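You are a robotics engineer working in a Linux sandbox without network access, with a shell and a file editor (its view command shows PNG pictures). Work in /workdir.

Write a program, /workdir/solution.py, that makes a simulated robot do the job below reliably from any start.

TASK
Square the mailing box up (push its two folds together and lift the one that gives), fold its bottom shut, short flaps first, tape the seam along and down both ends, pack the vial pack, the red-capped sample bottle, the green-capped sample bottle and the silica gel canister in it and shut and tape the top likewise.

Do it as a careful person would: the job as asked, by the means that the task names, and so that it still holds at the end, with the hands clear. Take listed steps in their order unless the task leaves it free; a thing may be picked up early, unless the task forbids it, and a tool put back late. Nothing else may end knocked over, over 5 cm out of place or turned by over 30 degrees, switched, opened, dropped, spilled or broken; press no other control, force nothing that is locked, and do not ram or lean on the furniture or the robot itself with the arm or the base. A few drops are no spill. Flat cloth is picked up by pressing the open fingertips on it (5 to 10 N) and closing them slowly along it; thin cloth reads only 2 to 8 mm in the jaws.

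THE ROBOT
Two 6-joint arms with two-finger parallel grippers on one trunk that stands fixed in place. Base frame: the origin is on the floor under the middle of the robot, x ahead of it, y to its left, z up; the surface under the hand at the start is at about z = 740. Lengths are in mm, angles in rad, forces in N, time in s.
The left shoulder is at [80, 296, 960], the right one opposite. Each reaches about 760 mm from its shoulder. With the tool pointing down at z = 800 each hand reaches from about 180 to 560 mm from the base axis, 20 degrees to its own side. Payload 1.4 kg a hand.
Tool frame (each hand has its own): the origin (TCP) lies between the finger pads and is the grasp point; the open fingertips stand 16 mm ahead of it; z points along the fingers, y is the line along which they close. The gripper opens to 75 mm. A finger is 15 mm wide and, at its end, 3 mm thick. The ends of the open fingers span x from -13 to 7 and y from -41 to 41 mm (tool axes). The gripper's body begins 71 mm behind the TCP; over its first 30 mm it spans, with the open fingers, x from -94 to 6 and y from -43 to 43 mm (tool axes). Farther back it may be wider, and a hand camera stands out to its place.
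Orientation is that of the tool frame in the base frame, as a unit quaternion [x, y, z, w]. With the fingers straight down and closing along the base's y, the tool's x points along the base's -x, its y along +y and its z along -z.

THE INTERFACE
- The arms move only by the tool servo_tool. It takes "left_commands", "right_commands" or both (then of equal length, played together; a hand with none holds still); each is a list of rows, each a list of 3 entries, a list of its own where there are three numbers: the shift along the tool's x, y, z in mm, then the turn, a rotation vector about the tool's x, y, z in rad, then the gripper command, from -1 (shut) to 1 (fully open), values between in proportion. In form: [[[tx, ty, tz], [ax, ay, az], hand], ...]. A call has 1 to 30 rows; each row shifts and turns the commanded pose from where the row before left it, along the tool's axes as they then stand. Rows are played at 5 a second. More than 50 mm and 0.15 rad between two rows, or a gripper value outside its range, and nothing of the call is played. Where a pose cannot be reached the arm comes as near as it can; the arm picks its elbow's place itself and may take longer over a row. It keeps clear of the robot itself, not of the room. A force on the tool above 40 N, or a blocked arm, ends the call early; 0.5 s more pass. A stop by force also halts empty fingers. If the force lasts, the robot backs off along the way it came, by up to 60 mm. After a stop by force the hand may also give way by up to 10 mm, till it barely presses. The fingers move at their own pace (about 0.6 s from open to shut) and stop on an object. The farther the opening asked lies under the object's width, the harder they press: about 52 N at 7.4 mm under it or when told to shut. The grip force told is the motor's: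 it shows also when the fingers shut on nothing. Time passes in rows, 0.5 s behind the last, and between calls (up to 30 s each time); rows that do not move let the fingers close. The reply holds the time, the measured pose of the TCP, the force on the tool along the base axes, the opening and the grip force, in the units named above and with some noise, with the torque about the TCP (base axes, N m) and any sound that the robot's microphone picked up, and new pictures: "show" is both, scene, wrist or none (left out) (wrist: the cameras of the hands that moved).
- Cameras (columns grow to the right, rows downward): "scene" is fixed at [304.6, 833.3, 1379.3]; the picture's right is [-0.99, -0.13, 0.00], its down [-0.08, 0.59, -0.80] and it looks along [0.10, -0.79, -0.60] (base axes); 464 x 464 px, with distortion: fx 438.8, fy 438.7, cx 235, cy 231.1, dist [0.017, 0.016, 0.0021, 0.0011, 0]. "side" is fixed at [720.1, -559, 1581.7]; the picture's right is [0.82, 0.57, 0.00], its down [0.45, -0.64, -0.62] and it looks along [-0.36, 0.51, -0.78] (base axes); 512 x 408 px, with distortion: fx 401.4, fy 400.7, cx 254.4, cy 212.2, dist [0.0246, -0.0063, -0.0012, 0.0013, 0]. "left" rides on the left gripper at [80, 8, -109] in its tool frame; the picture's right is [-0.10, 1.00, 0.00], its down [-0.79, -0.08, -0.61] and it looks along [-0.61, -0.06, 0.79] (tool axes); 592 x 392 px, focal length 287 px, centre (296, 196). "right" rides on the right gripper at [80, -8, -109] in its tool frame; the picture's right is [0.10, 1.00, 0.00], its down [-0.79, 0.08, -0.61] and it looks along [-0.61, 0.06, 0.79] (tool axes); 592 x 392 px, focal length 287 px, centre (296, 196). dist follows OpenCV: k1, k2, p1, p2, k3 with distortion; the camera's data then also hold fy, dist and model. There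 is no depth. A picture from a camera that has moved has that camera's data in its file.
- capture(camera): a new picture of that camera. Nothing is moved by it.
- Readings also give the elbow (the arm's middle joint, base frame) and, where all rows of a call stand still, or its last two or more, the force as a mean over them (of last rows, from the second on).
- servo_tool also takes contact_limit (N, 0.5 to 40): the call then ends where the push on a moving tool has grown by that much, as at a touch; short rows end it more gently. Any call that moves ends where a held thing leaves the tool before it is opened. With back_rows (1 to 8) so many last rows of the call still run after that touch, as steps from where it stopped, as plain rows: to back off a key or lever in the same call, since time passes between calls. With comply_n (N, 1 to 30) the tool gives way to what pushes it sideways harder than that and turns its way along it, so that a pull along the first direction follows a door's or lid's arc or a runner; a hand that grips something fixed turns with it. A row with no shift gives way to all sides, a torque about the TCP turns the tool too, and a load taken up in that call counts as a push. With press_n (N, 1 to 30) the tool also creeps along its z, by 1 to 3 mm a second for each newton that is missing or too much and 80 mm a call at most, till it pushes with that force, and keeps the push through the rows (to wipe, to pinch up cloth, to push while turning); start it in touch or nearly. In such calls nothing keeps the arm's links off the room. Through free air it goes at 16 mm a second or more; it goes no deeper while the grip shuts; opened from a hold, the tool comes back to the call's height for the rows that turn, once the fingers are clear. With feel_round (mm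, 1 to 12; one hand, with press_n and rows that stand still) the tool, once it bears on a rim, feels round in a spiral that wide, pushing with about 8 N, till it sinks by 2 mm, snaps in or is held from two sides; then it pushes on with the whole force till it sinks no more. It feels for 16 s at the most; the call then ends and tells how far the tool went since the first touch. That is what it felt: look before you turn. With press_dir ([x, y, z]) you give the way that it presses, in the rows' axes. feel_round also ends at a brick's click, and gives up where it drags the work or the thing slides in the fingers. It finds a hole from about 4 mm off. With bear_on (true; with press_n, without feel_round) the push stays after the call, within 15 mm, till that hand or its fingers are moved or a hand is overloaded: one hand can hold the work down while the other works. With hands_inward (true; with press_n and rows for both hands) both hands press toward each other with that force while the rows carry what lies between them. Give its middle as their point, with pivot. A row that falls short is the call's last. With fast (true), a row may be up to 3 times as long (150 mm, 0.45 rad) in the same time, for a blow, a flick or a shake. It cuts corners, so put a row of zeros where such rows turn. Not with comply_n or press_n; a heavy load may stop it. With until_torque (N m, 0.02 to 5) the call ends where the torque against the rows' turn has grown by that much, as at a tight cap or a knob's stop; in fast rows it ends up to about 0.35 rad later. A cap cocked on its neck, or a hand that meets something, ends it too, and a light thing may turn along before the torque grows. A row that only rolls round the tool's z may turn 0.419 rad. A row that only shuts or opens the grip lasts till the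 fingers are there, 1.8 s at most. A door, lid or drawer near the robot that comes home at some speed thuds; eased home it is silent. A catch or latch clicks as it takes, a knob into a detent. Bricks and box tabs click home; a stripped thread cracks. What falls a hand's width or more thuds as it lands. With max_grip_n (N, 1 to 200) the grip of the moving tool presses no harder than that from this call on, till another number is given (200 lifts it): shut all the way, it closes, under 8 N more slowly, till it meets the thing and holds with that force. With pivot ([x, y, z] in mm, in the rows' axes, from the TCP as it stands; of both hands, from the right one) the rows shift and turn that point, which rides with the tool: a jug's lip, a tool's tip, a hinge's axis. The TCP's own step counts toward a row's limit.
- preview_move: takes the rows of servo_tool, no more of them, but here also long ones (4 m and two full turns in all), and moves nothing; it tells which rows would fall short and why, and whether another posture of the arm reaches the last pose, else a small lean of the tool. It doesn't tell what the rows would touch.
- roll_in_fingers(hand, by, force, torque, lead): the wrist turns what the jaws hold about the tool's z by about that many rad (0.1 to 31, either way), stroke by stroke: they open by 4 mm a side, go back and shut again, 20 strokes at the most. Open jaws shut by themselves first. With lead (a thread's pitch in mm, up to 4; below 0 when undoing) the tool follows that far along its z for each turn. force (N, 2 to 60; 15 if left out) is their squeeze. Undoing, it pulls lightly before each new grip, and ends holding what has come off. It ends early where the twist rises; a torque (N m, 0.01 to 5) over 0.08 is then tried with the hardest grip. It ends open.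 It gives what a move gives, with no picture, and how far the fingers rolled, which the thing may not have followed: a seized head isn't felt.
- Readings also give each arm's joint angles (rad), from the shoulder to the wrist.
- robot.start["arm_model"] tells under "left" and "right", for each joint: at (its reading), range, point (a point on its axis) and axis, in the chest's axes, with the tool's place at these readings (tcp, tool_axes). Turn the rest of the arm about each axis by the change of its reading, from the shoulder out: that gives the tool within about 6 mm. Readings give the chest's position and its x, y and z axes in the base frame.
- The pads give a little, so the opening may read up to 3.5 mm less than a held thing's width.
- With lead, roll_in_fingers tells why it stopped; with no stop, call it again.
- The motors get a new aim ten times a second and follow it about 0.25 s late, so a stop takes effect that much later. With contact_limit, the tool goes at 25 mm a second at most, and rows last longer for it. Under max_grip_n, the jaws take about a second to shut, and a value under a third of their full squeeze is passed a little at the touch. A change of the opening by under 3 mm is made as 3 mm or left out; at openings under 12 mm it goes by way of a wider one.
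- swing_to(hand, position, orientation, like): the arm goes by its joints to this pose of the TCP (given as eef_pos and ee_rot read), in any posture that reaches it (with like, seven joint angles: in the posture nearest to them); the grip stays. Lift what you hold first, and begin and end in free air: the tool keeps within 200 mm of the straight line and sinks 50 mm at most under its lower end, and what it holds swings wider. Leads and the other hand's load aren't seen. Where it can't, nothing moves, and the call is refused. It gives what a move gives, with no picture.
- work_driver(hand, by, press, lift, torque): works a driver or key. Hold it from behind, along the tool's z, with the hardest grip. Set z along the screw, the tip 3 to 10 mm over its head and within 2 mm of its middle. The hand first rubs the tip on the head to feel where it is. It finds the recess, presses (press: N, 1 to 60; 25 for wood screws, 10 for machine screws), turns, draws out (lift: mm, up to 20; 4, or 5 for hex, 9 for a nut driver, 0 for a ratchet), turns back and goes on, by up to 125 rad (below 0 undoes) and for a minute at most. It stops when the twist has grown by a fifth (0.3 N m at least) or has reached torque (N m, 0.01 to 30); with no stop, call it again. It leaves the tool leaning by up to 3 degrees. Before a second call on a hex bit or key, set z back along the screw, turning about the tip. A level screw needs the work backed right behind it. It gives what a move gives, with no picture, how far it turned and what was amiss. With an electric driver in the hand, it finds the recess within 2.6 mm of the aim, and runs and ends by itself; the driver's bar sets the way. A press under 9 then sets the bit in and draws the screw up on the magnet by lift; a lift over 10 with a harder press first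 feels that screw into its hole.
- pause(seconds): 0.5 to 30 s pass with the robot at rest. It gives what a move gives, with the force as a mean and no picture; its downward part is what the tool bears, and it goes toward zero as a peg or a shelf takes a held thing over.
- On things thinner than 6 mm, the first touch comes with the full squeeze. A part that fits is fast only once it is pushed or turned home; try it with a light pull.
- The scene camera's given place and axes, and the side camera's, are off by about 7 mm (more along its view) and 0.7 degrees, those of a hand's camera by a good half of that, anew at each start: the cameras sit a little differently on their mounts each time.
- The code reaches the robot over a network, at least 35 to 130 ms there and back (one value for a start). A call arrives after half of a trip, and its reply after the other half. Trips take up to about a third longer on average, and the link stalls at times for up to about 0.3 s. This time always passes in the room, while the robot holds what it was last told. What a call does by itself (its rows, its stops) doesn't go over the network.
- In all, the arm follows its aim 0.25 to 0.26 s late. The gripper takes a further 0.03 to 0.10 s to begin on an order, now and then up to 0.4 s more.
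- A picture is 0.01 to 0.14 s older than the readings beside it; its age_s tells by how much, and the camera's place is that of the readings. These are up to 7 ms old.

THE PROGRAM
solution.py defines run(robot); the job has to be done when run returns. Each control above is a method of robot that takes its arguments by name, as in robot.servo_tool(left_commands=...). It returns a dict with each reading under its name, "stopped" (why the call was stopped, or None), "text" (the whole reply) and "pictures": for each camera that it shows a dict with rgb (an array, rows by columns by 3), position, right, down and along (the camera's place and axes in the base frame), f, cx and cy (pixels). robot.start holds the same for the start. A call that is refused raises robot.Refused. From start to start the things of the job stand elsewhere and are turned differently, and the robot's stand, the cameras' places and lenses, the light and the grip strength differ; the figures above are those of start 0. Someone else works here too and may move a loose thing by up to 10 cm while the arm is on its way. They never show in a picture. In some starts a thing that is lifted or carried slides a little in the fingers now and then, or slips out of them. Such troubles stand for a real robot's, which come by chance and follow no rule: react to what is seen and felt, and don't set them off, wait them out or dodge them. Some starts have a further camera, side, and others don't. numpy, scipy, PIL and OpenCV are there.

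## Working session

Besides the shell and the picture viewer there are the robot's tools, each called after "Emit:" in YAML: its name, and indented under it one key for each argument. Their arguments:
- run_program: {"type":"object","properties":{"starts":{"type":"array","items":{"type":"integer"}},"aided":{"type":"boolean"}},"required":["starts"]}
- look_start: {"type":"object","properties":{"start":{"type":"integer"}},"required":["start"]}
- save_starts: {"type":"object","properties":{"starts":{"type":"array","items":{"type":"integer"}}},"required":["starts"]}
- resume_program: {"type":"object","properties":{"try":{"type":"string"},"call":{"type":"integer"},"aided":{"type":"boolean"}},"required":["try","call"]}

Start 0 reads:
time_s: 0.0
left_eef_pos: [313.5, 239.7, 1024.8]
left_ee_rot: [0.0, 1.0, 0.002, -0.001]
left_contact_force: [-0.5, -0.1, 0.2]
left_ft_torque: [0.02, -0.02, -0.01]
left_width: 75.0
left_grip_force: 0.0
left_joint angles: [0.201, 0.134, 0.0, 1.504, 1.504, 1.574, 0.201]
left_elbow: [114.1, 289.1, 1222.0]
right_eef_pos: [317.1, -102.1, 983.0]
right_ee_rot: [-0.001, 1.0, 0.003, -0.001]
right_contact_force: [-0.3, 0.3, -0.4]
right_ft_torque: [-0.01, 0.01, -0.01]
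right_width: 75.0
right_grip_force: 0.0
right_joint angles: [0.579, 0.34, 0.0, 1.414, 1.386, 1.566, 0.578]
right_elbow: [151.1, -241.0, 1209.2]
chest position: [-0.0, 0.0, 959.8]
chest axes: [[1.0, 0.0, 0.0], [0.0, 1.0, 0.0], [0.0, 0.0, 1.0]]
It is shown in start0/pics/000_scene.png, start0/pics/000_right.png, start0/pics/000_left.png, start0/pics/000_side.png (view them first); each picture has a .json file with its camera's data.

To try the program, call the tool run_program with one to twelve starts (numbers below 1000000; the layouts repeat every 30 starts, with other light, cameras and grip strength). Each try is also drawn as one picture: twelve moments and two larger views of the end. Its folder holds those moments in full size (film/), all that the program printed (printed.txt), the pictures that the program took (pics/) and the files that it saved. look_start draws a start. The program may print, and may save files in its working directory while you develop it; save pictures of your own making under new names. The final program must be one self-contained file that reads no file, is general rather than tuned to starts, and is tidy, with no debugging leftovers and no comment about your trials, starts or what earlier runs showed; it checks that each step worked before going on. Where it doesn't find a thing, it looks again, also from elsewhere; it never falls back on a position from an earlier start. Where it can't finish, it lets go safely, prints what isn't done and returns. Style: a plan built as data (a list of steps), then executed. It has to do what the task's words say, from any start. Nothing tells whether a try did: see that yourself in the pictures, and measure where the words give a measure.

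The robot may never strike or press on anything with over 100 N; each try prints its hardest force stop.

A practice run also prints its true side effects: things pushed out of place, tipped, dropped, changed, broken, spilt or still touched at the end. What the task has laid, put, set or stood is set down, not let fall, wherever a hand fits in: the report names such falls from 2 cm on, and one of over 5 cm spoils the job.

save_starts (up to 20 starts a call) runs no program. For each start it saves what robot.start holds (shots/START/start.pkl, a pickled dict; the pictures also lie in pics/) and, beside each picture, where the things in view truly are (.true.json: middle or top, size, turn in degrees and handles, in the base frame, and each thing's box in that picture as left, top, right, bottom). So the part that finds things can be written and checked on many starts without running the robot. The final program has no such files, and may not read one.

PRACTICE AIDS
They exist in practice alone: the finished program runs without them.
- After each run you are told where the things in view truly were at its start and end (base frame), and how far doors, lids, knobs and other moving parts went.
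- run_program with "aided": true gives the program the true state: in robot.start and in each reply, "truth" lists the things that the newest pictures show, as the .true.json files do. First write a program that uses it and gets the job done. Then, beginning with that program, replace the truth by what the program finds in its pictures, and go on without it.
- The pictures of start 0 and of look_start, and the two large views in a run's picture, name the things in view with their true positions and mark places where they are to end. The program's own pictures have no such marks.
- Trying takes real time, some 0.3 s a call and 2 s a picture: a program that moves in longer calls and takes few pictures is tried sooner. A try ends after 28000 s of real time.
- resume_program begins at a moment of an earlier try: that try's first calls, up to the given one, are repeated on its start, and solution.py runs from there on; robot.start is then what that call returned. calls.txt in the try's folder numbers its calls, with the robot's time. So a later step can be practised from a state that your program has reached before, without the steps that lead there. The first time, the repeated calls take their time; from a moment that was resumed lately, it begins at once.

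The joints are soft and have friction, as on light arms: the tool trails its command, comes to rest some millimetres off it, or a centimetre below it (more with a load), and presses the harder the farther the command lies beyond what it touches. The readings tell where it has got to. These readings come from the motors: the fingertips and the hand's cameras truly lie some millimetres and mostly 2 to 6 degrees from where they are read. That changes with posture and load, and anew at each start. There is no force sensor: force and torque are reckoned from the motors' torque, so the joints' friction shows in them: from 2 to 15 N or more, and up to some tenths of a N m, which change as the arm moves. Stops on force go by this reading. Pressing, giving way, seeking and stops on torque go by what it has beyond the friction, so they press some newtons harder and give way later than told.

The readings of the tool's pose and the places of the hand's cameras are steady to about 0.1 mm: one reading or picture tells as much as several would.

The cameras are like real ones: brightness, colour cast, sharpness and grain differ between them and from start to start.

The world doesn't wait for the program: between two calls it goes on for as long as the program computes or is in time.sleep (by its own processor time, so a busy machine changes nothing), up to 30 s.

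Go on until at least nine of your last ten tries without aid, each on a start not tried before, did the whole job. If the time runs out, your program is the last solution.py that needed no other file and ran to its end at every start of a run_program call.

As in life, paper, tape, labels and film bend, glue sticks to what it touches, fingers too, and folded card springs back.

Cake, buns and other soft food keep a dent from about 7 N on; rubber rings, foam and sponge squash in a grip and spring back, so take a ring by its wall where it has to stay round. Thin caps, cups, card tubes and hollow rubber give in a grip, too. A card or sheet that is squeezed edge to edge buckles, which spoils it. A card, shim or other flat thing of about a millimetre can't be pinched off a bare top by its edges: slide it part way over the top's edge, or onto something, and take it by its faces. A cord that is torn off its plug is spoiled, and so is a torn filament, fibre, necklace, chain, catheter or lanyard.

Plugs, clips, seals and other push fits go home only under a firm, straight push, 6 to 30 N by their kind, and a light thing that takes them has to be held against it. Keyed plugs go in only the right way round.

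```bash
cd /workdir; ls -laR . | head -50; cat start0/pics/*.json; nproc; free -g; python3 -V
```

```text
.:
total 16
drwxr-xr-x  4 agent agent 4096 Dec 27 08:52 .
drwxr-xr-x 22 root  root  4096 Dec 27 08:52 ..
drwxr-xr-x  2 agent agent 4096 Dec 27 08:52 pics
drwxr-xr-x  3 agent agent 4096 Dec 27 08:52 start0

./pics:
total 8
drwxr-xr-x 2 agent agent 4096 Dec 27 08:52 .
drwxr-xr-x 4 agent agent 4096 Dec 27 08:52 ..

./start0:
total 12
drwxr-xr-x 3 agent agent 4096 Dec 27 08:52 .
drwxr-xr-x 4 agent agent 4096 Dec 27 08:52 ..
drwxr-xr-x 2 agent agent 4096 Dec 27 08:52 pics

./start0/pics:
total 1228
drwxr-xr-x 2 agent agent   4096 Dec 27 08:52 .
drwxr-xr-x 3 agent agent   4096 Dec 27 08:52 ..
-rw-r--r-- 1 agent agent    195 Jan  1  1970 000_left.json
-rw-r--r-- 1 agent agent 280382 Jan  1  1970 000_left.png
-rw-r--r-- 1 agent agent    196 Jan  1  1970 000_right.json
-rw-r--r-- 1 agent agent 369733 Jan  1  1970 000_right.png
-rw-r--r-- 1 agent agent    271 Jan  1  1970 000_scene.json
-rw-r--r-- 1 agent agent 275806 Jan  1  1970 000_scene.png
-rw-r--r-- 1 agent agent    274 Jan  1  1970 000_side.json
-rw-r--r-- 1 agent agent 298574 Jan  1  1970 000_side.png
{"position": [234.8, 247.1, 1135.2], "right": [0.0984, 0.9952, 0.004], "down": [0.7876, -0.0803, 0.611], "along": [0.6082, -0.0569, -0.7916], "f": 286.9, "cx": 296.0, "cy": 196.0, "age_s": 0.042}{"position": [237.1, -110.7, 1092.3], "right": [-0.0989, 0.9951, 0.0072], "down": [0.7876, 0.0738, 0.6117], "along": [0.6082, 0.0662, -0.791], "f": 286.9, "cx": 296.0, "cy": 196.0, "age_s": 0.041}{"position": [304.6, 833.3, 1379.3], "right": [-0.9915, -0.1297, 0.0], "down": [-0.0777, 0.594, -0.8007], "along": [0.1039, -0.7939, -0.5991], "f": 438.8, "cx": 235.0, "cy": 231.1, "fy": 438.7, "dist": [0.017, 0.016, 0.0021, 0.0011, 0],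 "model": "radial", "age_s": 0.099}{"position": [720.1, -559.0, 1581.7], "right": [0.819, 0.5739, 0.0], "down": [0.4486, -0.6402, -0.6237], "along": [-0.3579, 0.5108, -0.7817], "f": 401.4, "cx": 254.4, "cy": 212.2, "fy": 400.7, "dist": [0.0246, -0.0063, -0.0012, 0.0013, 0], "model": "radial", "age_s": 0.075}2
               total        used        free      shared  buff/cache   available
Mem:               3           0           3           0           0           3
Swap:              0           0           0
Python 3.13.15
```

View /workdir/start0/pics/000_scene.png

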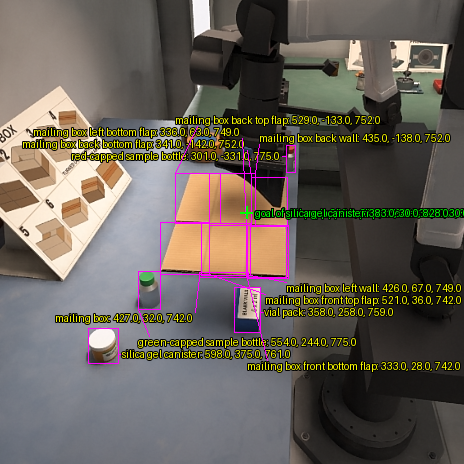

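View /workdir/start0/pics/000_side.png

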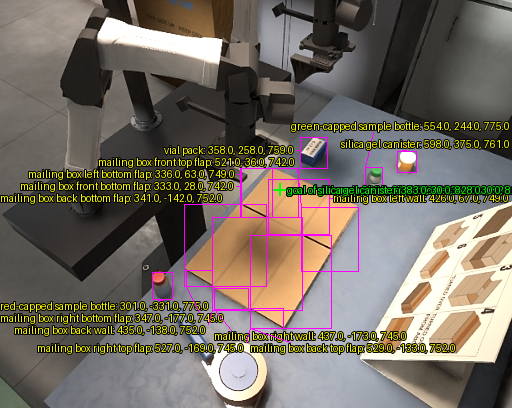

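View /workdir/start0/pics/000_left.png

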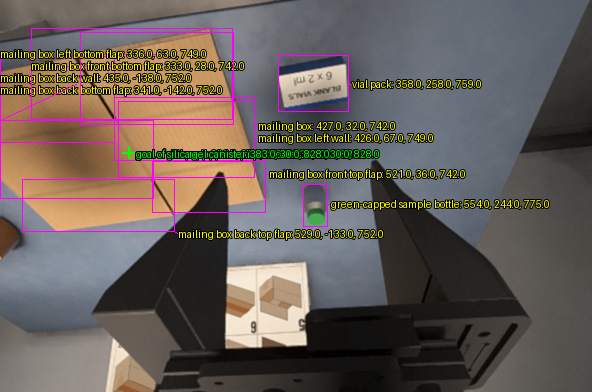

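View /workdir/start0/pics/000_right.png

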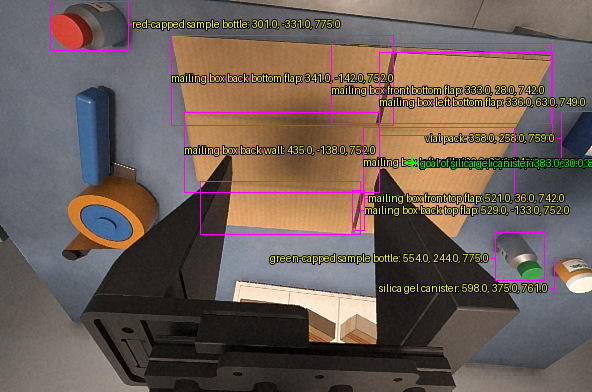

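Emit:
save_starts:
  starts: [0,1,2,3,4,5,6,7,8,9,10,11,12,13,14,15,16,17,18,19]

```text
shots/0: start.pkl, pics/000_scene.true.json, pics/000_right.true.json, pics/000_left.true.json, pics/000_side.true.json
shots/1: start.pkl, pics/000_scene.true.json, pics/000_right.true.json, pics/000_left.true.json, pics/000_side.true.json
shots/2: start.pkl, pics/000_scene.true.json, pics/000_right.true.json, pics/000_left.true.json, pics/000_side.true.json
shots/3: start.pkl, pics/000_scene.true.json, pics/000_right.true.json, pics/000_left.true.json, pics/000_side.true.json
shots/4: start.pkl, pics/000_scene.true.json, pics/000_right.true.json, pics/000_left.true.json, pics/000_side.true.json
shots/5: start.pkl, pics/000_scene.true.json, pics/000_right.true.json, pics/000_left.true.json, pics/000_side.true.json
shots/6: start.pkl, pics/000_scene.true.json, pics/000_right.true.json, pics/000_left.true.json, pics/000_side.true.json
shots/7: start.pkl, pics/000_scene.true.json, pics/000_right.true.json, pics/000_left.true.json, pics/000_side.true.json
shots/8: start.pkl, pics/000_scene.true.json, pics/000_right.true.json, pics/000_left.true.json, pics/000_side.true.json
shots/9: start.pkl, pics/000_scene.true.json, pics/000_right.true.json, pics/000_left.true.json, pics/000_side.true.json
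shots/10: start.pkl, pics/000_scene.true.json, pics/000_right.true.json, pics/000_left.true.json, pics/000_side.true.json
shots/11: start.pkl, pics/000_scene.true.json, pics/000_right.true.json, pics/000_left.true.json, pics/000_side.true.json
shots/12: start.pkl, pics/000_scene.true.json, pics/000_right.true.json, pics/000_left.true.json, pics/000_side.true.json
shots/13: start.pkl, pics/000_scene.true.json, pics/000_right.true.json, pics/000_left.true.json, pics/000_side.true.json
shots/14: start.pkl, pics/000_scene.true.json, pics/000_right.true.json, pics/000_left.true.json, pics/000_side.true.json
shots/15: start.pkl, pics/000_scene.true.json, pics/000_right.true.json, pics/000_left.true.json, pics/000_side.true.json
shots/16: start.pkl, pics/000_scene.true.json, pics/000_right.true.json, pics/000_left.true.json, pics/000_side.true.json
shots/17: start.pkl, pics/000_scene.true.json, pics/000_right.true.json, pics/000_left.true.json, pics/000_side.true.json
shots/18: start.pkl, pics/000_scene.true.json, pics/000_right.true.json, pics/000_left.true.json, pics/000_side.true.json
shots/19: start.pkl, pics/000_scene.true.json, pics/000_right.true.json, pics/000_left.true.json, pics/000_side.true.json
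```

Emit:
save_starts:
  starts: [20,21,22,23,24,25,26,27,28,29]

```text
shots/20: start.pkl, pics/000_scene.true.json, pics/000_right.true.json, pics/000_left.true.json, pics/000_side.true.json
shots/21: start.pkl, pics/000_scene.true.json, pics/000_right.true.json, pics/000_left.true.json, pics/000_side.true.json
shots/22: start.pkl, pics/000_scene.true.json, pics/000_right.true.json, pics/000_left.true.json, pics/000_side.true.json
shots/23: start.pkl, pics/000_scene.true.json, pics/000_right.true.json, pics/000_left.true.json, pics/000_side.true.json
shots/24: start.pkl, pics/000_scene.true.json, pics/000_right.true.json, pics/000_left.true.json, pics/000_side.true.json
shots/25: start.pkl, pics/000_scene.true.json, pics/000_right.true.json, pics/000_left.true.json, pics/000_side.true.json
shots/26: start.pkl, pics/000_scene.true.json, pics/000_right.true.json, pics/000_left.true.json, pics/000_side.true.json
shots/27: start.pkl, pics/000_scene.true.json, pics/000_right.true.json, pics/000_left.true.json, pics/000_side.true.json
shots/28: start.pkl, pics/000_scene.true.json, pics/000_right.true.json, pics/000_left.true.json, pics/000_side.true.json
shots/29: start.pkl, pics/000_scene.true.json, pics/000_right.true.json, pics/000_left.true.json, pics/000_side.true.json
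```

```bash
cd /workdir; ls -R shots/0; for c in scene side left right; do echo == $c; cat shots/0/pics/000_$c.true.json; echo; done; python3 -c "
import pickle
d=pickle.load(open('shots/0/start.pkl','rb'))
for k,v in d.items():
    if k=='pictures':
        for c,p in v.items(): print(c,{a:(b if a!='rgb' else b.shape) for a,b in p.items()})
    else: print(k,repr(v))
"
```

```text
shots/0:
pics
start.pkl

shots/0/pics:
000_left.json
000_left.png
000_left.true.json
000_right.json
000_right.png
000_right.true.json
000_scene.json
000_scene.png
000_scene.true.json
000_side.json
000_side.png
000_side.true.json
== scene
{"time_s": 0.0, "things": [{"name": "mailing box", "centre": [427.0, 32.0, 742.0], "size": [240.0, 101.0, 4.0], "yaw": -87.0, "tilt": 0, "foot_top_z": [740.0, 743.0], "box": [199, 272, 248, 277]}, {"name": "vial pack", "centre": [358.0, 258.0, 759.0], "size": [80.0, 45.0, 38.0], "yaw": -87.0, "tilt": 0, "foot_top_z": [740.0, 778.0], "box": [234, 287, 260, 332]}, {"name": "mailing box inside", "top": [383.0, 30.0, 828.0], "size": [228.0, 158.0], "yaw": -87.0}, {"name": "red-capped sample bottle", "centre": [301.0, -331.0, 775.0], "size": [38.0, 38.0, 70.0], "yaw": -74.0, "tilt": 0, "foot_top_z": [740.0, 810.0], "box": [286, 145, 295, 172]}, {"name": "green-capped sample bottle", "centre": [554.0, 244.0, 775.0], "size": [38.0, 38.0, 70.0], "yaw": 61.0, "tilt": 0, "foot_top_z": [740.0, 810.0], "box": [138, 271, 160, 309]}, {"name": "silica gel canister", "centre": [598.0, 375.0, 761.0], "size": [44.0, 44.0, 42.0], "yaw": -93.0, "tilt": 0, "foot_top_z": [740.0, 782.0], "box": [88, 328, 118, 363]}, {"name": "mailing box back bottom flap", "centre": [341.0, -142.0, 752.0], "handles": [[309.0, -183.0, 752.0]], "moves": "turns", "axis": [0.05, -1.0, 0.0], "pivot": [385.0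, -140.0, 752.0], "now": 0.0, "shut_open": [90.0, 0.0], "box": [251, 177, 287, 226]}, {"name": "mailing box right bottom flap", "centre": [347.0, -177.0, 745.0], "handles": [[311.0, -151.0, 744.0]], "moves": "turns", "axis": [-0.05, 1.0, -0.03], "pivot": [390.0, -175.0, 745.0], "now": -0.0, "shut_open": [90.0, 0.0]}, {"name": "mailing box back wall", "centre": [435.0, -138.0, 752.0], "moves": "turns", "axis": [-1.0, -0.05, 0.0], "pivot": [441.0, -258.0, 750.0], "now": 178.0, "shut_open": [90.0, 0.0], "box": [209, 173, 255, 225]}, {"name": "mailing box right wall", "centre": [437.0, -173.0, 745.0], "moves": "turns", "axis": [-1.0, -0.05, 0.0], "pivot": [433.0, -88.0, 743.0], "now": 2.0, "shut_open": [90.0, 0.0]}, {"name": "mailing box front bottom flap", "centre": [333.0, 28.0, 742.0], "handles": [[297.0, 65.0, 742.0]], "moves": "turns", "axis": [-0.05, 1.0, 0.0], "pivot": [377.0, 30.0, 742.0], "now": 0.0, "shut_open": [90.0, 0.0], "box": [247, 225, 288, 278]}, {"name": "mailing box left bottom flap", "centre": [336.0, 63.0, 749.0], "handles": [[302.0, 34.0, 750.0]], "moves": "turns", "axis": [0.05, -1.0, 0.03], "pivot": [379.0, 65.0, 749.0], "now": 0.0, "shut_open": [90.0, 0.0], "box": [246, 225, 286, 277]}, {"name": "mailing box left wall", "centre": [426.0, 67.0, 749.0], "moves": "turns", "axis": [-1.0, -0.05, 0.0], "pivot": [430.0, -18.0, 750.0], "now": 2.0, "shut_open": [90.0, 0.0], "box": [201, 223, 250, 275]}, {"name": "mailing box back top flap", "centre": [529.0, -133.0, 752.0], "handles": [[564.0, -132.0, 752.0]], "moves": "turns", "axis": [-0.05, 1.0, 0.0], "pivot": [486.0, -135.0, 752.0], "now": 0.0, "shut_open": [90.0, 0.0], "box": [175, 173, 220, 223]}, {"name": "mailing box right top flap", "centre": [527.0, -169.0, 745.0], "handles": [[561.0, -167.0, 745.0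]], "moves": "turns", "axis": [0.05, -1.0, 0.03], "pivot": [484.0, -171.0, 745.0], "now": -0.0, "shut_open": [90.0, 0.0]}, {"name": "mailing box front top flap", "centre": [521.0, 36.0, 742.0], "handles": [[556.0, 38.0, 742.0]], "moves": "turns", "axis": [0.05, -1.0, 0.0], "pivot": [478.0, 34.0, 742.0], "now": 0.0, "shut_open": [90.0, 0.0], "box": [160, 222, 209, 274]}]}
== side
{"time_s": 0.0, "things": [{"name": "mailing box", "centre": [427.0, 32.0, 742.0], "size": [240.0, 101.0, 4.0], "yaw": -87.0, "tilt": 0, "foot_top_z": [740.0, 743.0]}, {"name": "vial pack", "centre": [358.0, 258.0, 759.0], "size": [80.0, 45.0, 38.0], "yaw": -87.0, "tilt": 0, "foot_top_z": [740.0, 778.0], "box": [300, 137, 327, 168]}, {"name": "mailing box inside", "top": [383.0, 30.0, 828.0], "size": [228.0, 158.0], "yaw": -87.0}, {"name": "red-capped sample bottle", "centre": [301.0, -331.0, 775.0], "size": [38.0, 38.0, 70.0], "yaw": -74.0, "tilt": 0, "foot_top_z": [740.0, 810.0], "box": [152, 272, 172, 299]}, {"name": "green-capped sample bottle", "centre": [554.0, 244.0, 775.0], "size": [38.0, 38.0, 70.0], "yaw": 61.0, "tilt": 0, "foot_top_z": [740.0, 810.0], "box": [365, 167, 382, 192]}, {"name": "silica gel canister", "centre": [598.0, 375.0, 761.0], "size": [44.0, 44.0, 42.0], "yaw": -93.0, "tilt": 0, "foot_top_z": [740.0, 782.0], "box": [397, 151, 416, 172]}, {"name": "mailing box back bottom flap", "centre": [341.0, -142.0, 752.0], "handles": [[309.0, -183.0, 752.0]], "moves": "turns", "axis": [0.05, -1.0, 0.0], "pivot": [385.0, -140.0, 752.0], "now": 0.0, "shut_open": [90.0, 0.0], "box": [184, 204, 266, 286]}, {"name": "mailing box right bottom flap", "centre": [347.0, -177.0, 745.0], "handles": [[311.0, -151.0, 744.0]], "moves": "turns", "axis": [-0.05, 1.0, -0.03], "pivot": [390.0, -175.0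, 745.0], "now": -0.0, "shut_open": [90.0, 0.0], "box": [186, 270, 212, 286]}, {"name": "mailing box back wall", "centre": [435.0, -138.0, 752.0], "moves": "turns", "axis": [-1.0, -0.05, 0.0], "pivot": [441.0, -258.0, 750.0], "now": 178.0, "shut_open": [90.0, 0.0], "box": [212, 217, 302, 310]}, {"name": "mailing box right wall", "centre": [437.0, -173.0, 745.0], "moves": "turns", "axis": [-1.0, -0.05, 0.0], "pivot": [433.0, -88.0, 743.0], "now": 2.0, "shut_open": [90.0, 0.0], "box": [214, 288, 248, 309]}, {"name": "mailing box front bottom flap", "centre": [333.0, 28.0, 742.0], "handles": [[297.0, 65.0, 742.0]], "moves": "turns", "axis": [-0.05, 1.0, 0.0], "pivot": [377.0, 30.0, 742.0], "now": 0.0, "shut_open": [90.0, 0.0], "box": [240, 168, 272, 217]}, {"name": "mailing box left bottom flap", "centre": [336.0, 63.0, 749.0], "handles": [[302.0, 34.0, 750.0]], "moves": "turns", "axis": [0.05, -1.0, 0.03], "pivot": [379.0, 65.0, 749.0], "now": 0.0, "shut_open": [90.0, 0.0], "box": [241, 168, 298, 217]}, {"name": "mailing box left wall", "centre": [426.0, 67.0, 749.0], "moves": "turns", "axis": [-1.0, -0.05, 0.0], "pivot": [430.0, -18.0, 750.0], "now": 2.0, "shut_open": [90.0, 0.0], "box": [268, 179, 329, 234]}, {"name": "mailing box back top flap", "centre": [529.0, -133.0, 752.0], "handles": [[564.0, -132.0, 752.0]], "moves": "turns", "axis": [-0.05, 1.0, 0.0], "pivot": [486.0, -135.0, 752.0], "now": 0.0, "shut_open": [90.0, 0.0], "box": [250, 235, 331, 328]}, {"name": "mailing box right top flap", "centre": [527.0, -169.0, 745.0], "handles": [[561.0, -167.0, 745.0]], "moves": "turns", "axis": [0.05, -1.0, 0.03], "pivot": [484.0, -171.0, 745.0], "now": -0.0, "shut_open": [90.0, 0.0], "box": [250, 308, 283, 328]}, {"name": "mailing box front top flap", "centre": [521.0, 36.0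, 742.0], "handles": [[556.0, 38.0, 742.0]], "moves": "turns", "axis": [0.05, -1.0, 0.0], "pivot": [478.0, 34.0, 742.0], "now": 0.0, "shut_open": [90.0, 0.0], "box": [301, 207, 358, 271]}]}
== left
{"time_s": 0.0, "things": [{"name": "mailing box", "centre": [427.0, 32.0, 742.0], "size": [240.0, 101.0, 4.0], "yaw": -87.0, "tilt": 0, "foot_top_z": [740.0, 743.0], "box": [114, 97, 254, 160]}, {"name": "vial pack", "centre": [358.0, 258.0, 759.0], "size": [80.0, 45.0, 38.0], "yaw": -87.0, "tilt": 0, "foot_top_z": [740.0, 778.0], "box": [278, 55, 348, 111]}, {"name": "mailing box inside", "top": [383.0, 30.0, 828.0], "size": [228.0, 158.0], "yaw": -87.0}, {"name": "red-capped sample bottle", "centre": [301.0, -331.0, 775.0], "size": [38.0, 38.0, 70.0], "yaw": -74.0, "tilt": 0, "foot_top_z": [740.0, 810.0]}, {"name": "green-capped sample bottle", "centre": [554.0, 244.0, 775.0], "size": [38.0, 38.0, 70.0], "yaw": 61.0, "tilt": 0, "foot_top_z": [740.0, 810.0], "box": [303, 184, 327, 226]}, {"name": "silica gel canister", "centre": [598.0, 375.0, 761.0], "size": [44.0, 44.0, 42.0], "yaw": -93.0, "tilt": 0, "foot_top_z": [740.0, 782.0]}, {"name": "mailing box back bottom flap", "centre": [341.0, -142.0, 752.0], "handles": [[309.0, -183.0, 752.0]], "moves": "turns", "axis": [0.05, -1.0, 0.0], "pivot": [385.0, -140.0, 752.0], "now": 0.0, "shut_open": [90.0, 0.0], "box": [0, 56, 114, 142]}, {"name": "mailing box right bottom flap", "centre": [347.0, -177.0, 745.0], "handles": [[311.0, -151.0, 744.0]], "moves": "turns", "axis": [-0.05, 1.0, -0.03], "pivot": [390.0, -175.0, 745.0], "now": -0.0, "shut_open": [90.0, 0.0]}, {"name": "mailing box back wall", "centre": [435.0, -138.0, 752.0], "moves": "turns", "axis": [-1.0, -0.05, 0.0], "pivot": [441.0, -258.0, 750.0], "now": 178.0, "shut_open":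 [90.0, 0.0], "box": [0, 120, 153, 198]}, {"name": "mailing box right wall", "centre": [437.0, -173.0, 745.0], "moves": "turns", "axis": [-1.0, -0.05, 0.0], "pivot": [433.0, -88.0, 743.0], "now": 2.0, "shut_open": [90.0, 0.0]}, {"name": "mailing box front bottom flap", "centre": [333.0, 28.0, 742.0], "handles": [[297.0, 65.0, 742.0]], "moves": "turns", "axis": [-0.05, 1.0, 0.0], "pivot": [377.0, 30.0, 742.0], "now": 0.0, "shut_open": [90.0, 0.0], "box": [31, 28, 232, 119]}, {"name": "mailing box left bottom flap", "centre": [336.0, 63.0, 749.0], "handles": [[302.0, 34.0, 750.0]], "moves": "turns", "axis": [0.05, -1.0, 0.03], "pivot": [379.0, 65.0, 749.0], "now": 0.0, "shut_open": [90.0, 0.0], "box": [80, 32, 233, 124]}, {"name": "mailing box left wall", "centre": [426.0, 67.0, 749.0], "moves": "turns", "axis": [-1.0, -0.05, 0.0], "pivot": [430.0, -18.0, 750.0], "now": 2.0, "shut_open": [90.0, 0.0], "box": [118, 101, 254, 177]}, {"name": "mailing box back top flap", "centre": [529.0, -133.0, 752.0], "handles": [[564.0, -132.0, 752.0]], "moves": "turns", "axis": [-0.05, 1.0, 0.0], "pivot": [486.0, -135.0, 752.0], "now": 0.0, "shut_open": [90.0, 0.0], "box": [22, 179, 174, 231]}, {"name": "mailing box right top flap", "centre": [527.0, -169.0, 745.0], "handles": [[561.0, -167.0, 745.0]], "moves": "turns", "axis": [0.05, -1.0, 0.03], "pivot": [484.0, -171.0, 745.0], "now": -0.0, "shut_open": [90.0, 0.0]}, {"name": "mailing box front top flap", "centre": [521.0, 36.0, 742.0], "handles": [[556.0, 38.0, 742.0]], "moves": "turns", "axis": [0.05, -1.0, 0.0], "pivot": [478.0, 34.0, 742.0], "now": 0.0, "shut_open": [90.0, 0.0], "box": [152, 161, 265, 212]}]}
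== right
{"time_s": 0.0, "things": [{"name": "mailing box", "centre": [427.0, 32.0, 742.0], "size": [240.0, 101.0, 4.0], "yaw": -87.0, "tilt": 0, "foot_top_z": [740.0, 743.0]}, {"name": "vial pack", "centre": [358.0, 258.0, 759.0], "size": [80.0, 45.0, 38.0], "yaw": -87.0, "tilt": 0, "foot_top_z": [740.0, 778.0], "box": [561, 111, 592, 160]}, {"name": "mailing box inside", "top": [383.0, 30.0, 828.0], "size": [228.0, 158.0], "yaw": -87.0}, {"name": "red-capped sample bottle", "centre": [301.0, -331.0, 775.0], "size": [38.0, 38.0, 70.0], "yaw": -74.0, "tilt": 0, "foot_top_z": [740.0, 810.0], "box": [50, 1, 128, 50]}, {"name": "green-capped sample bottle", "centre": [554.0, 244.0, 775.0], "size": [38.0, 38.0, 70.0], "yaw": 61.0, "tilt": 0, "foot_top_z": [740.0, 810.0], "box": [495, 232, 544, 280]}, {"name": "silica gel canister", "centre": [598.0, 375.0, 761.0], "size": [44.0, 44.0, 42.0], "yaw": -93.0, "tilt": 0, "foot_top_z": [740.0, 782.0], "box": [554, 257, 592, 293]}, {"name": "mailing box back bottom flap", "centre": [341.0, -142.0, 752.0], "handles": [[309.0, -183.0, 752.0]], "moves": "turns", "axis": [0.05, -1.0, 0.0], "pivot": [385.0, -140.0, 752.0], "now": 0.0, "shut_open": [90.0, 0.0], "box": [171, 35, 393, 125]}, {"name": "mailing box right bottom flap", "centre": [347.0, -177.0, 745.0], "handles": [[311.0, -151.0, 744.0]], "moves": "turns", "axis": [-0.05, 1.0, -0.03], "pivot": [390.0, -175.0, 745.0], "now": -0.0, "shut_open": [90.0, 0.0]}, {"name": "mailing box back wall", "centre": [435.0, -138.0, 752.0], "moves": "turns", "axis": [-1.0, -0.05, 0.0], "pivot": [441.0, -258.0, 750.0], "now": 178.0, "shut_open": [90.0, 0.0], "box": [184, 112, 379, 192]}, {"name": "mailing box right wall", "centre": [437.0, -173.0, 745.0], "moves": "turns", "axis": [-1.0, -0.05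, 0.0], "pivot": [433.0, -88.0, 743.0], "now": 2.0, "shut_open": [90.0, 0.0]}, {"name": "mailing box front bottom flap", "centre": [333.0, 28.0, 742.0], "handles": [[297.0, 65.0, 742.0]], "moves": "turns", "axis": [-0.05, 1.0, 0.0], "pivot": [377.0, 30.0, 742.0], "now": 0.0, "shut_open": [90.0, 0.0], "box": [331, 43, 551, 123]}, {"name": "mailing box left bottom flap", "centre": [336.0, 63.0, 749.0], "handles": [[302.0, 34.0, 750.0]], "moves": "turns", "axis": [0.05, -1.0, 0.03], "pivot": [379.0, 65.0, 749.0], "now": 0.0, "shut_open": [90.0, 0.0], "box": [379, 52, 552, 135]}, {"name": "mailing box left wall", "centre": [426.0, 67.0, 749.0], "moves": "turns", "axis": [-1.0, -0.05, 0.0], "pivot": [430.0, -18.0, 750.0], "now": 2.0, "shut_open": [90.0, 0.0], "box": [363, 127, 514, 195]}, {"name": "mailing box back top flap", "centre": [529.0, -133.0, 752.0], "handles": [[564.0, -132.0, 752.0]], "moves": "turns", "axis": [-0.05, 1.0, 0.0], "pivot": [486.0, -135.0, 752.0], "now": 0.0, "shut_open": [90.0, 0.0], "box": [200, 181, 360, 234]}, {"name": "mailing box right top flap", "centre": [527.0, -169.0, 745.0], "handles": [[561.0, -167.0, 745.0]], "moves": "turns", "axis": [0.05, -1.0, 0.03], "pivot": [484.0, -171.0, 745.0], "now": -0.0, "shut_open": [90.0, 0.0]}, {"name": "mailing box front top flap", "centre": [521.0, 36.0, 742.0], "handles": [[556.0, 38.0, 742.0]], "moves": "turns", "axis": [0.05, -1.0, 0.0], "pivot": [478.0, 34.0, 742.0], "now": 0.0, "shut_open": [90.0, 0.0], "box": [352, 190, 364, 230]}]}
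stopped None
text 'time_s: 0.0\nleft_eef_pos: [313.5, 239.7, 1024.8]\nleft_ee_rot: [0.0, 1.0, 0.002, -0.001]\nleft_contact_force: [-0.5, -0.1, 0.2]\nleft_ft_torque: [0.02, -0.02, -0.01]\nleft_width: 75.0\nleft_grip_force: 0.0\nleft_joint angles: [0.201, 0.134, 0.0, 1.504, 1.504, 1.574, 0.201]\nleft_elbow: [114.1, 289.1, 1222.0]\nright_eef_pos: [317.1, -102.1, 983.0]\nright_ee_rot: [-0.001, 1.0, 0.003, -0.001]\nright_contact_force: [-0.3, 0.3, -0.4]\nright_ft_torque: [-0.01, 0.01, -0.01]\nright_width: 75.0\nright_grip_force: 0.0\nright_joint angles: [0.579, 0.34, 0.0, 1.414, 1.386, 1.566, 0.578]\nright_elbow: [151.1, -241.0, 1209.2]\nchest position: [-0.0, 0.0, 959.8]\nchest axes: [[1.0, 0.0, 0.0], [0.0, 1.0, 0.0], [0.0, 0.0, 1.0]]'
time_s 0.0
left_eef_pos [313.5, 239.7, 1024.8]
left_ee_rot [0.0, 1.0, 0.002, -0.001]
left_contact_force [-0.5, -0.1, 0.2]
left_ft_torque [0.02, -0.02, -0.01]
left_width 75.0
left_grip_force 0.0
left_joint angles [0.201, 0.134, 0.0, 1.504, 1.504, 1.574, 0.201]
left_elbow [114.1, 289.1, 1222.0]
right_eef_pos [317.1, -102.1, 983.0]
right_ee_rot [-0.001, 1.0, 0.003, -0.001]
right_contact_force [-0.3, 0.3, -0.4]
right_ft_torque [-0.01, 0.01, -0.01]
right_width 75.0
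right_grip_force 0.0
right_joint angles [0.579, 0.34, 0.0, 1.414, 1.386, 1.566, 0.578]
right_elbow [151.1, -241.0, 1209.2]
chest position [-0.0, 0.0, 959.8]
chest axes [[1.0, 0.0, 0.0], [0.0, 1.0, 0.0], [0.0, 0.0, 1.0]]
scene {'position': array([ 304.6,  833.3, 1379.3]), 'right': array([-0.9915, -0.1297,  0.    ]), 'down': array([-0.0777,  0.594 , -0.8007]), 'along': array([ 0.1039, -0.7939, -0.5991]), 'f': 438.8, 'cx': 235.0, 'cy': 231.1, 'fy': 438.7, 'dist': array([0.017 , 0.016 , 0.0021, 0.0011, 0.    ]), 'model': 'radial', 'age_s': 0.099, 'rgb': (464, 464, 3)}
right {'position': array([ 237.1, -110.7, 1092.3]), 'right': array([-0.0989,  0.9951,  0.0072]), 'down': array([0.7876, 0.0738, 0.6117]), 'along': array([ 0.6082,  0.0662, -0.791 ]), 'f': 286.9, 'cx': 296.0, 'cy': 196.0, 'age_s': 0.041, 'rgb': (392, 592, 3)}
left {'position': array([ 234.8,  247.1, 1135.2]), 'right': array([0.0984, 0.9952, 0.004 ]), 'down': array([ 0.7876, -0.0803,  0.611 ]), 'along': array([ 0.6082, -0.0569, -0.7916]), 'f': 286.9, 'cx': 296.0, 'cy': 196.0, 'age_s': 0.042, 'rgb': (392, 592, 3)}
side {'position': array([ 720.1, -559. , 1581.7]), 'right': array([0.819 , 0.5739, 0.    ]), 'down': array([ 0.4486, -0.6402, -0.6237]), 'along': array([-0.3579,  0.5108, -0.7817]), 'f': 401.4, 'cx': 254.4, 'cy': 212.2, 'fy': 400.7, 'dist': array([ 0.0246, -0.0063, -0.0012,  0.0013,  0.    ]), 'model': 'radial', 'age_s': 0.075, 'rgb': (408, 512, 3)}
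arm_model {'left': {'at': [0.20159, 0.13526, 0.0, 1.5036, 1.505, 1.57341, 0.20071], 'range': [[-2.58309, 3.01942], [-1.53589, 2.05949], [0.0, 0.0], [0.03491, 3.05433], [-1.53589, 1.53589], [0.03491, 3.10669], [-2.05949, 2.05949]], 'point': [[60.0, 300.0, -40.9], [79.6, 296.0, 0.0], [79.6, 296.0, 0.0], [114.5, 288.8, 261.6], [357.9, 239.1, 304.8], [396.5, 231.3, 230.7], [357.7, 239.3, 195.5]], 'axis': [[0.0, 0.0, -1.0], [0.2002, 0.9798, 0.0], [0.0, 0.0, 0.0], [0.2002, 0.9798, 0.0], [0.2002, 0.9798, 0.0], [0.9798, -0.2002, -0.0024], [0.0018, -0.0031, 1.0]], 'slides': [False, False, False, False, False, False, False], 'tcp': [313.5, 239.7, 64.6], 'tool_axes': [[-1.0, 0.0008, 0.0018], [0.0008, 1.0, 0.0031], [-0.0018, 0.0031, -1.0]]}, 'right': {'at': [0.5791, 0.34069, 0.0, 1.41284, 1.38649, 1.56504, 0.5777], 'range': [[-2.58309, 3.01942], [-1.53589, 2.05949], [0.0, 0.0], [0.03491, 3.05433], [-1.53589, 1.53589], [0.03491, 3.10669], [-2.05949, 2.05949]], 'point': [[60.0, -300.0, -40.9], [76.7, -289.0, 0.0], [76.7, -289.0, 0.0], [150.5, -240.8, 248.8], [361.3, -102.9, 263.3], [394.5, -81.3, 189.4], [361.4, -102.7, 154.0]], 'axis': [[0.0, 0.0, 1.0], [-0.5473, 0.837, 0.0], [0.0, 0.0, 0.0], [-0.5473, 0.837, 0.0], [-0.5473, 0.837, 0.0], [-0.837, -0.5473, -0.0016], [-0.0018, 0.0058, -1.0]], 'slides': [False, False, False, False, False, False, False], 'tcp': [317.1, -102.0, 23.1], 'tool_axes': [[-1.0, -0.0014, 0.0018], [-0.0014, 1.0, 0.0058], [-0.0018, 0.0058, -1.0]]}}
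```

```bash
cd /workdir; mkdir -p tmp; python3 -c "
import pickle, numpy as np, cv2
from PIL import Image
for s in [0,1,2,3]:
    d=pickle.load(open(f'shots/{s}/start.pkl','rb'))
    ims=[]
    W=Image.new('RGB',(1800,1400))
    pos={'scene':(0,0),'side':(900,0),'left':(0,800),'right':(900,800)}
    for c,p in d['pictures'].items():
        im=Image.fromarray(p['rgb']); k=1.5 if c in('left','right') else 1.72
        im=im.resize((int(im.width*k),int(im.height*k)),Image.LANCZOS)
        W.paste(im,pos[c])
    W.save(f'tmp/s{s}.png')
"
```

```text
(no output)
```

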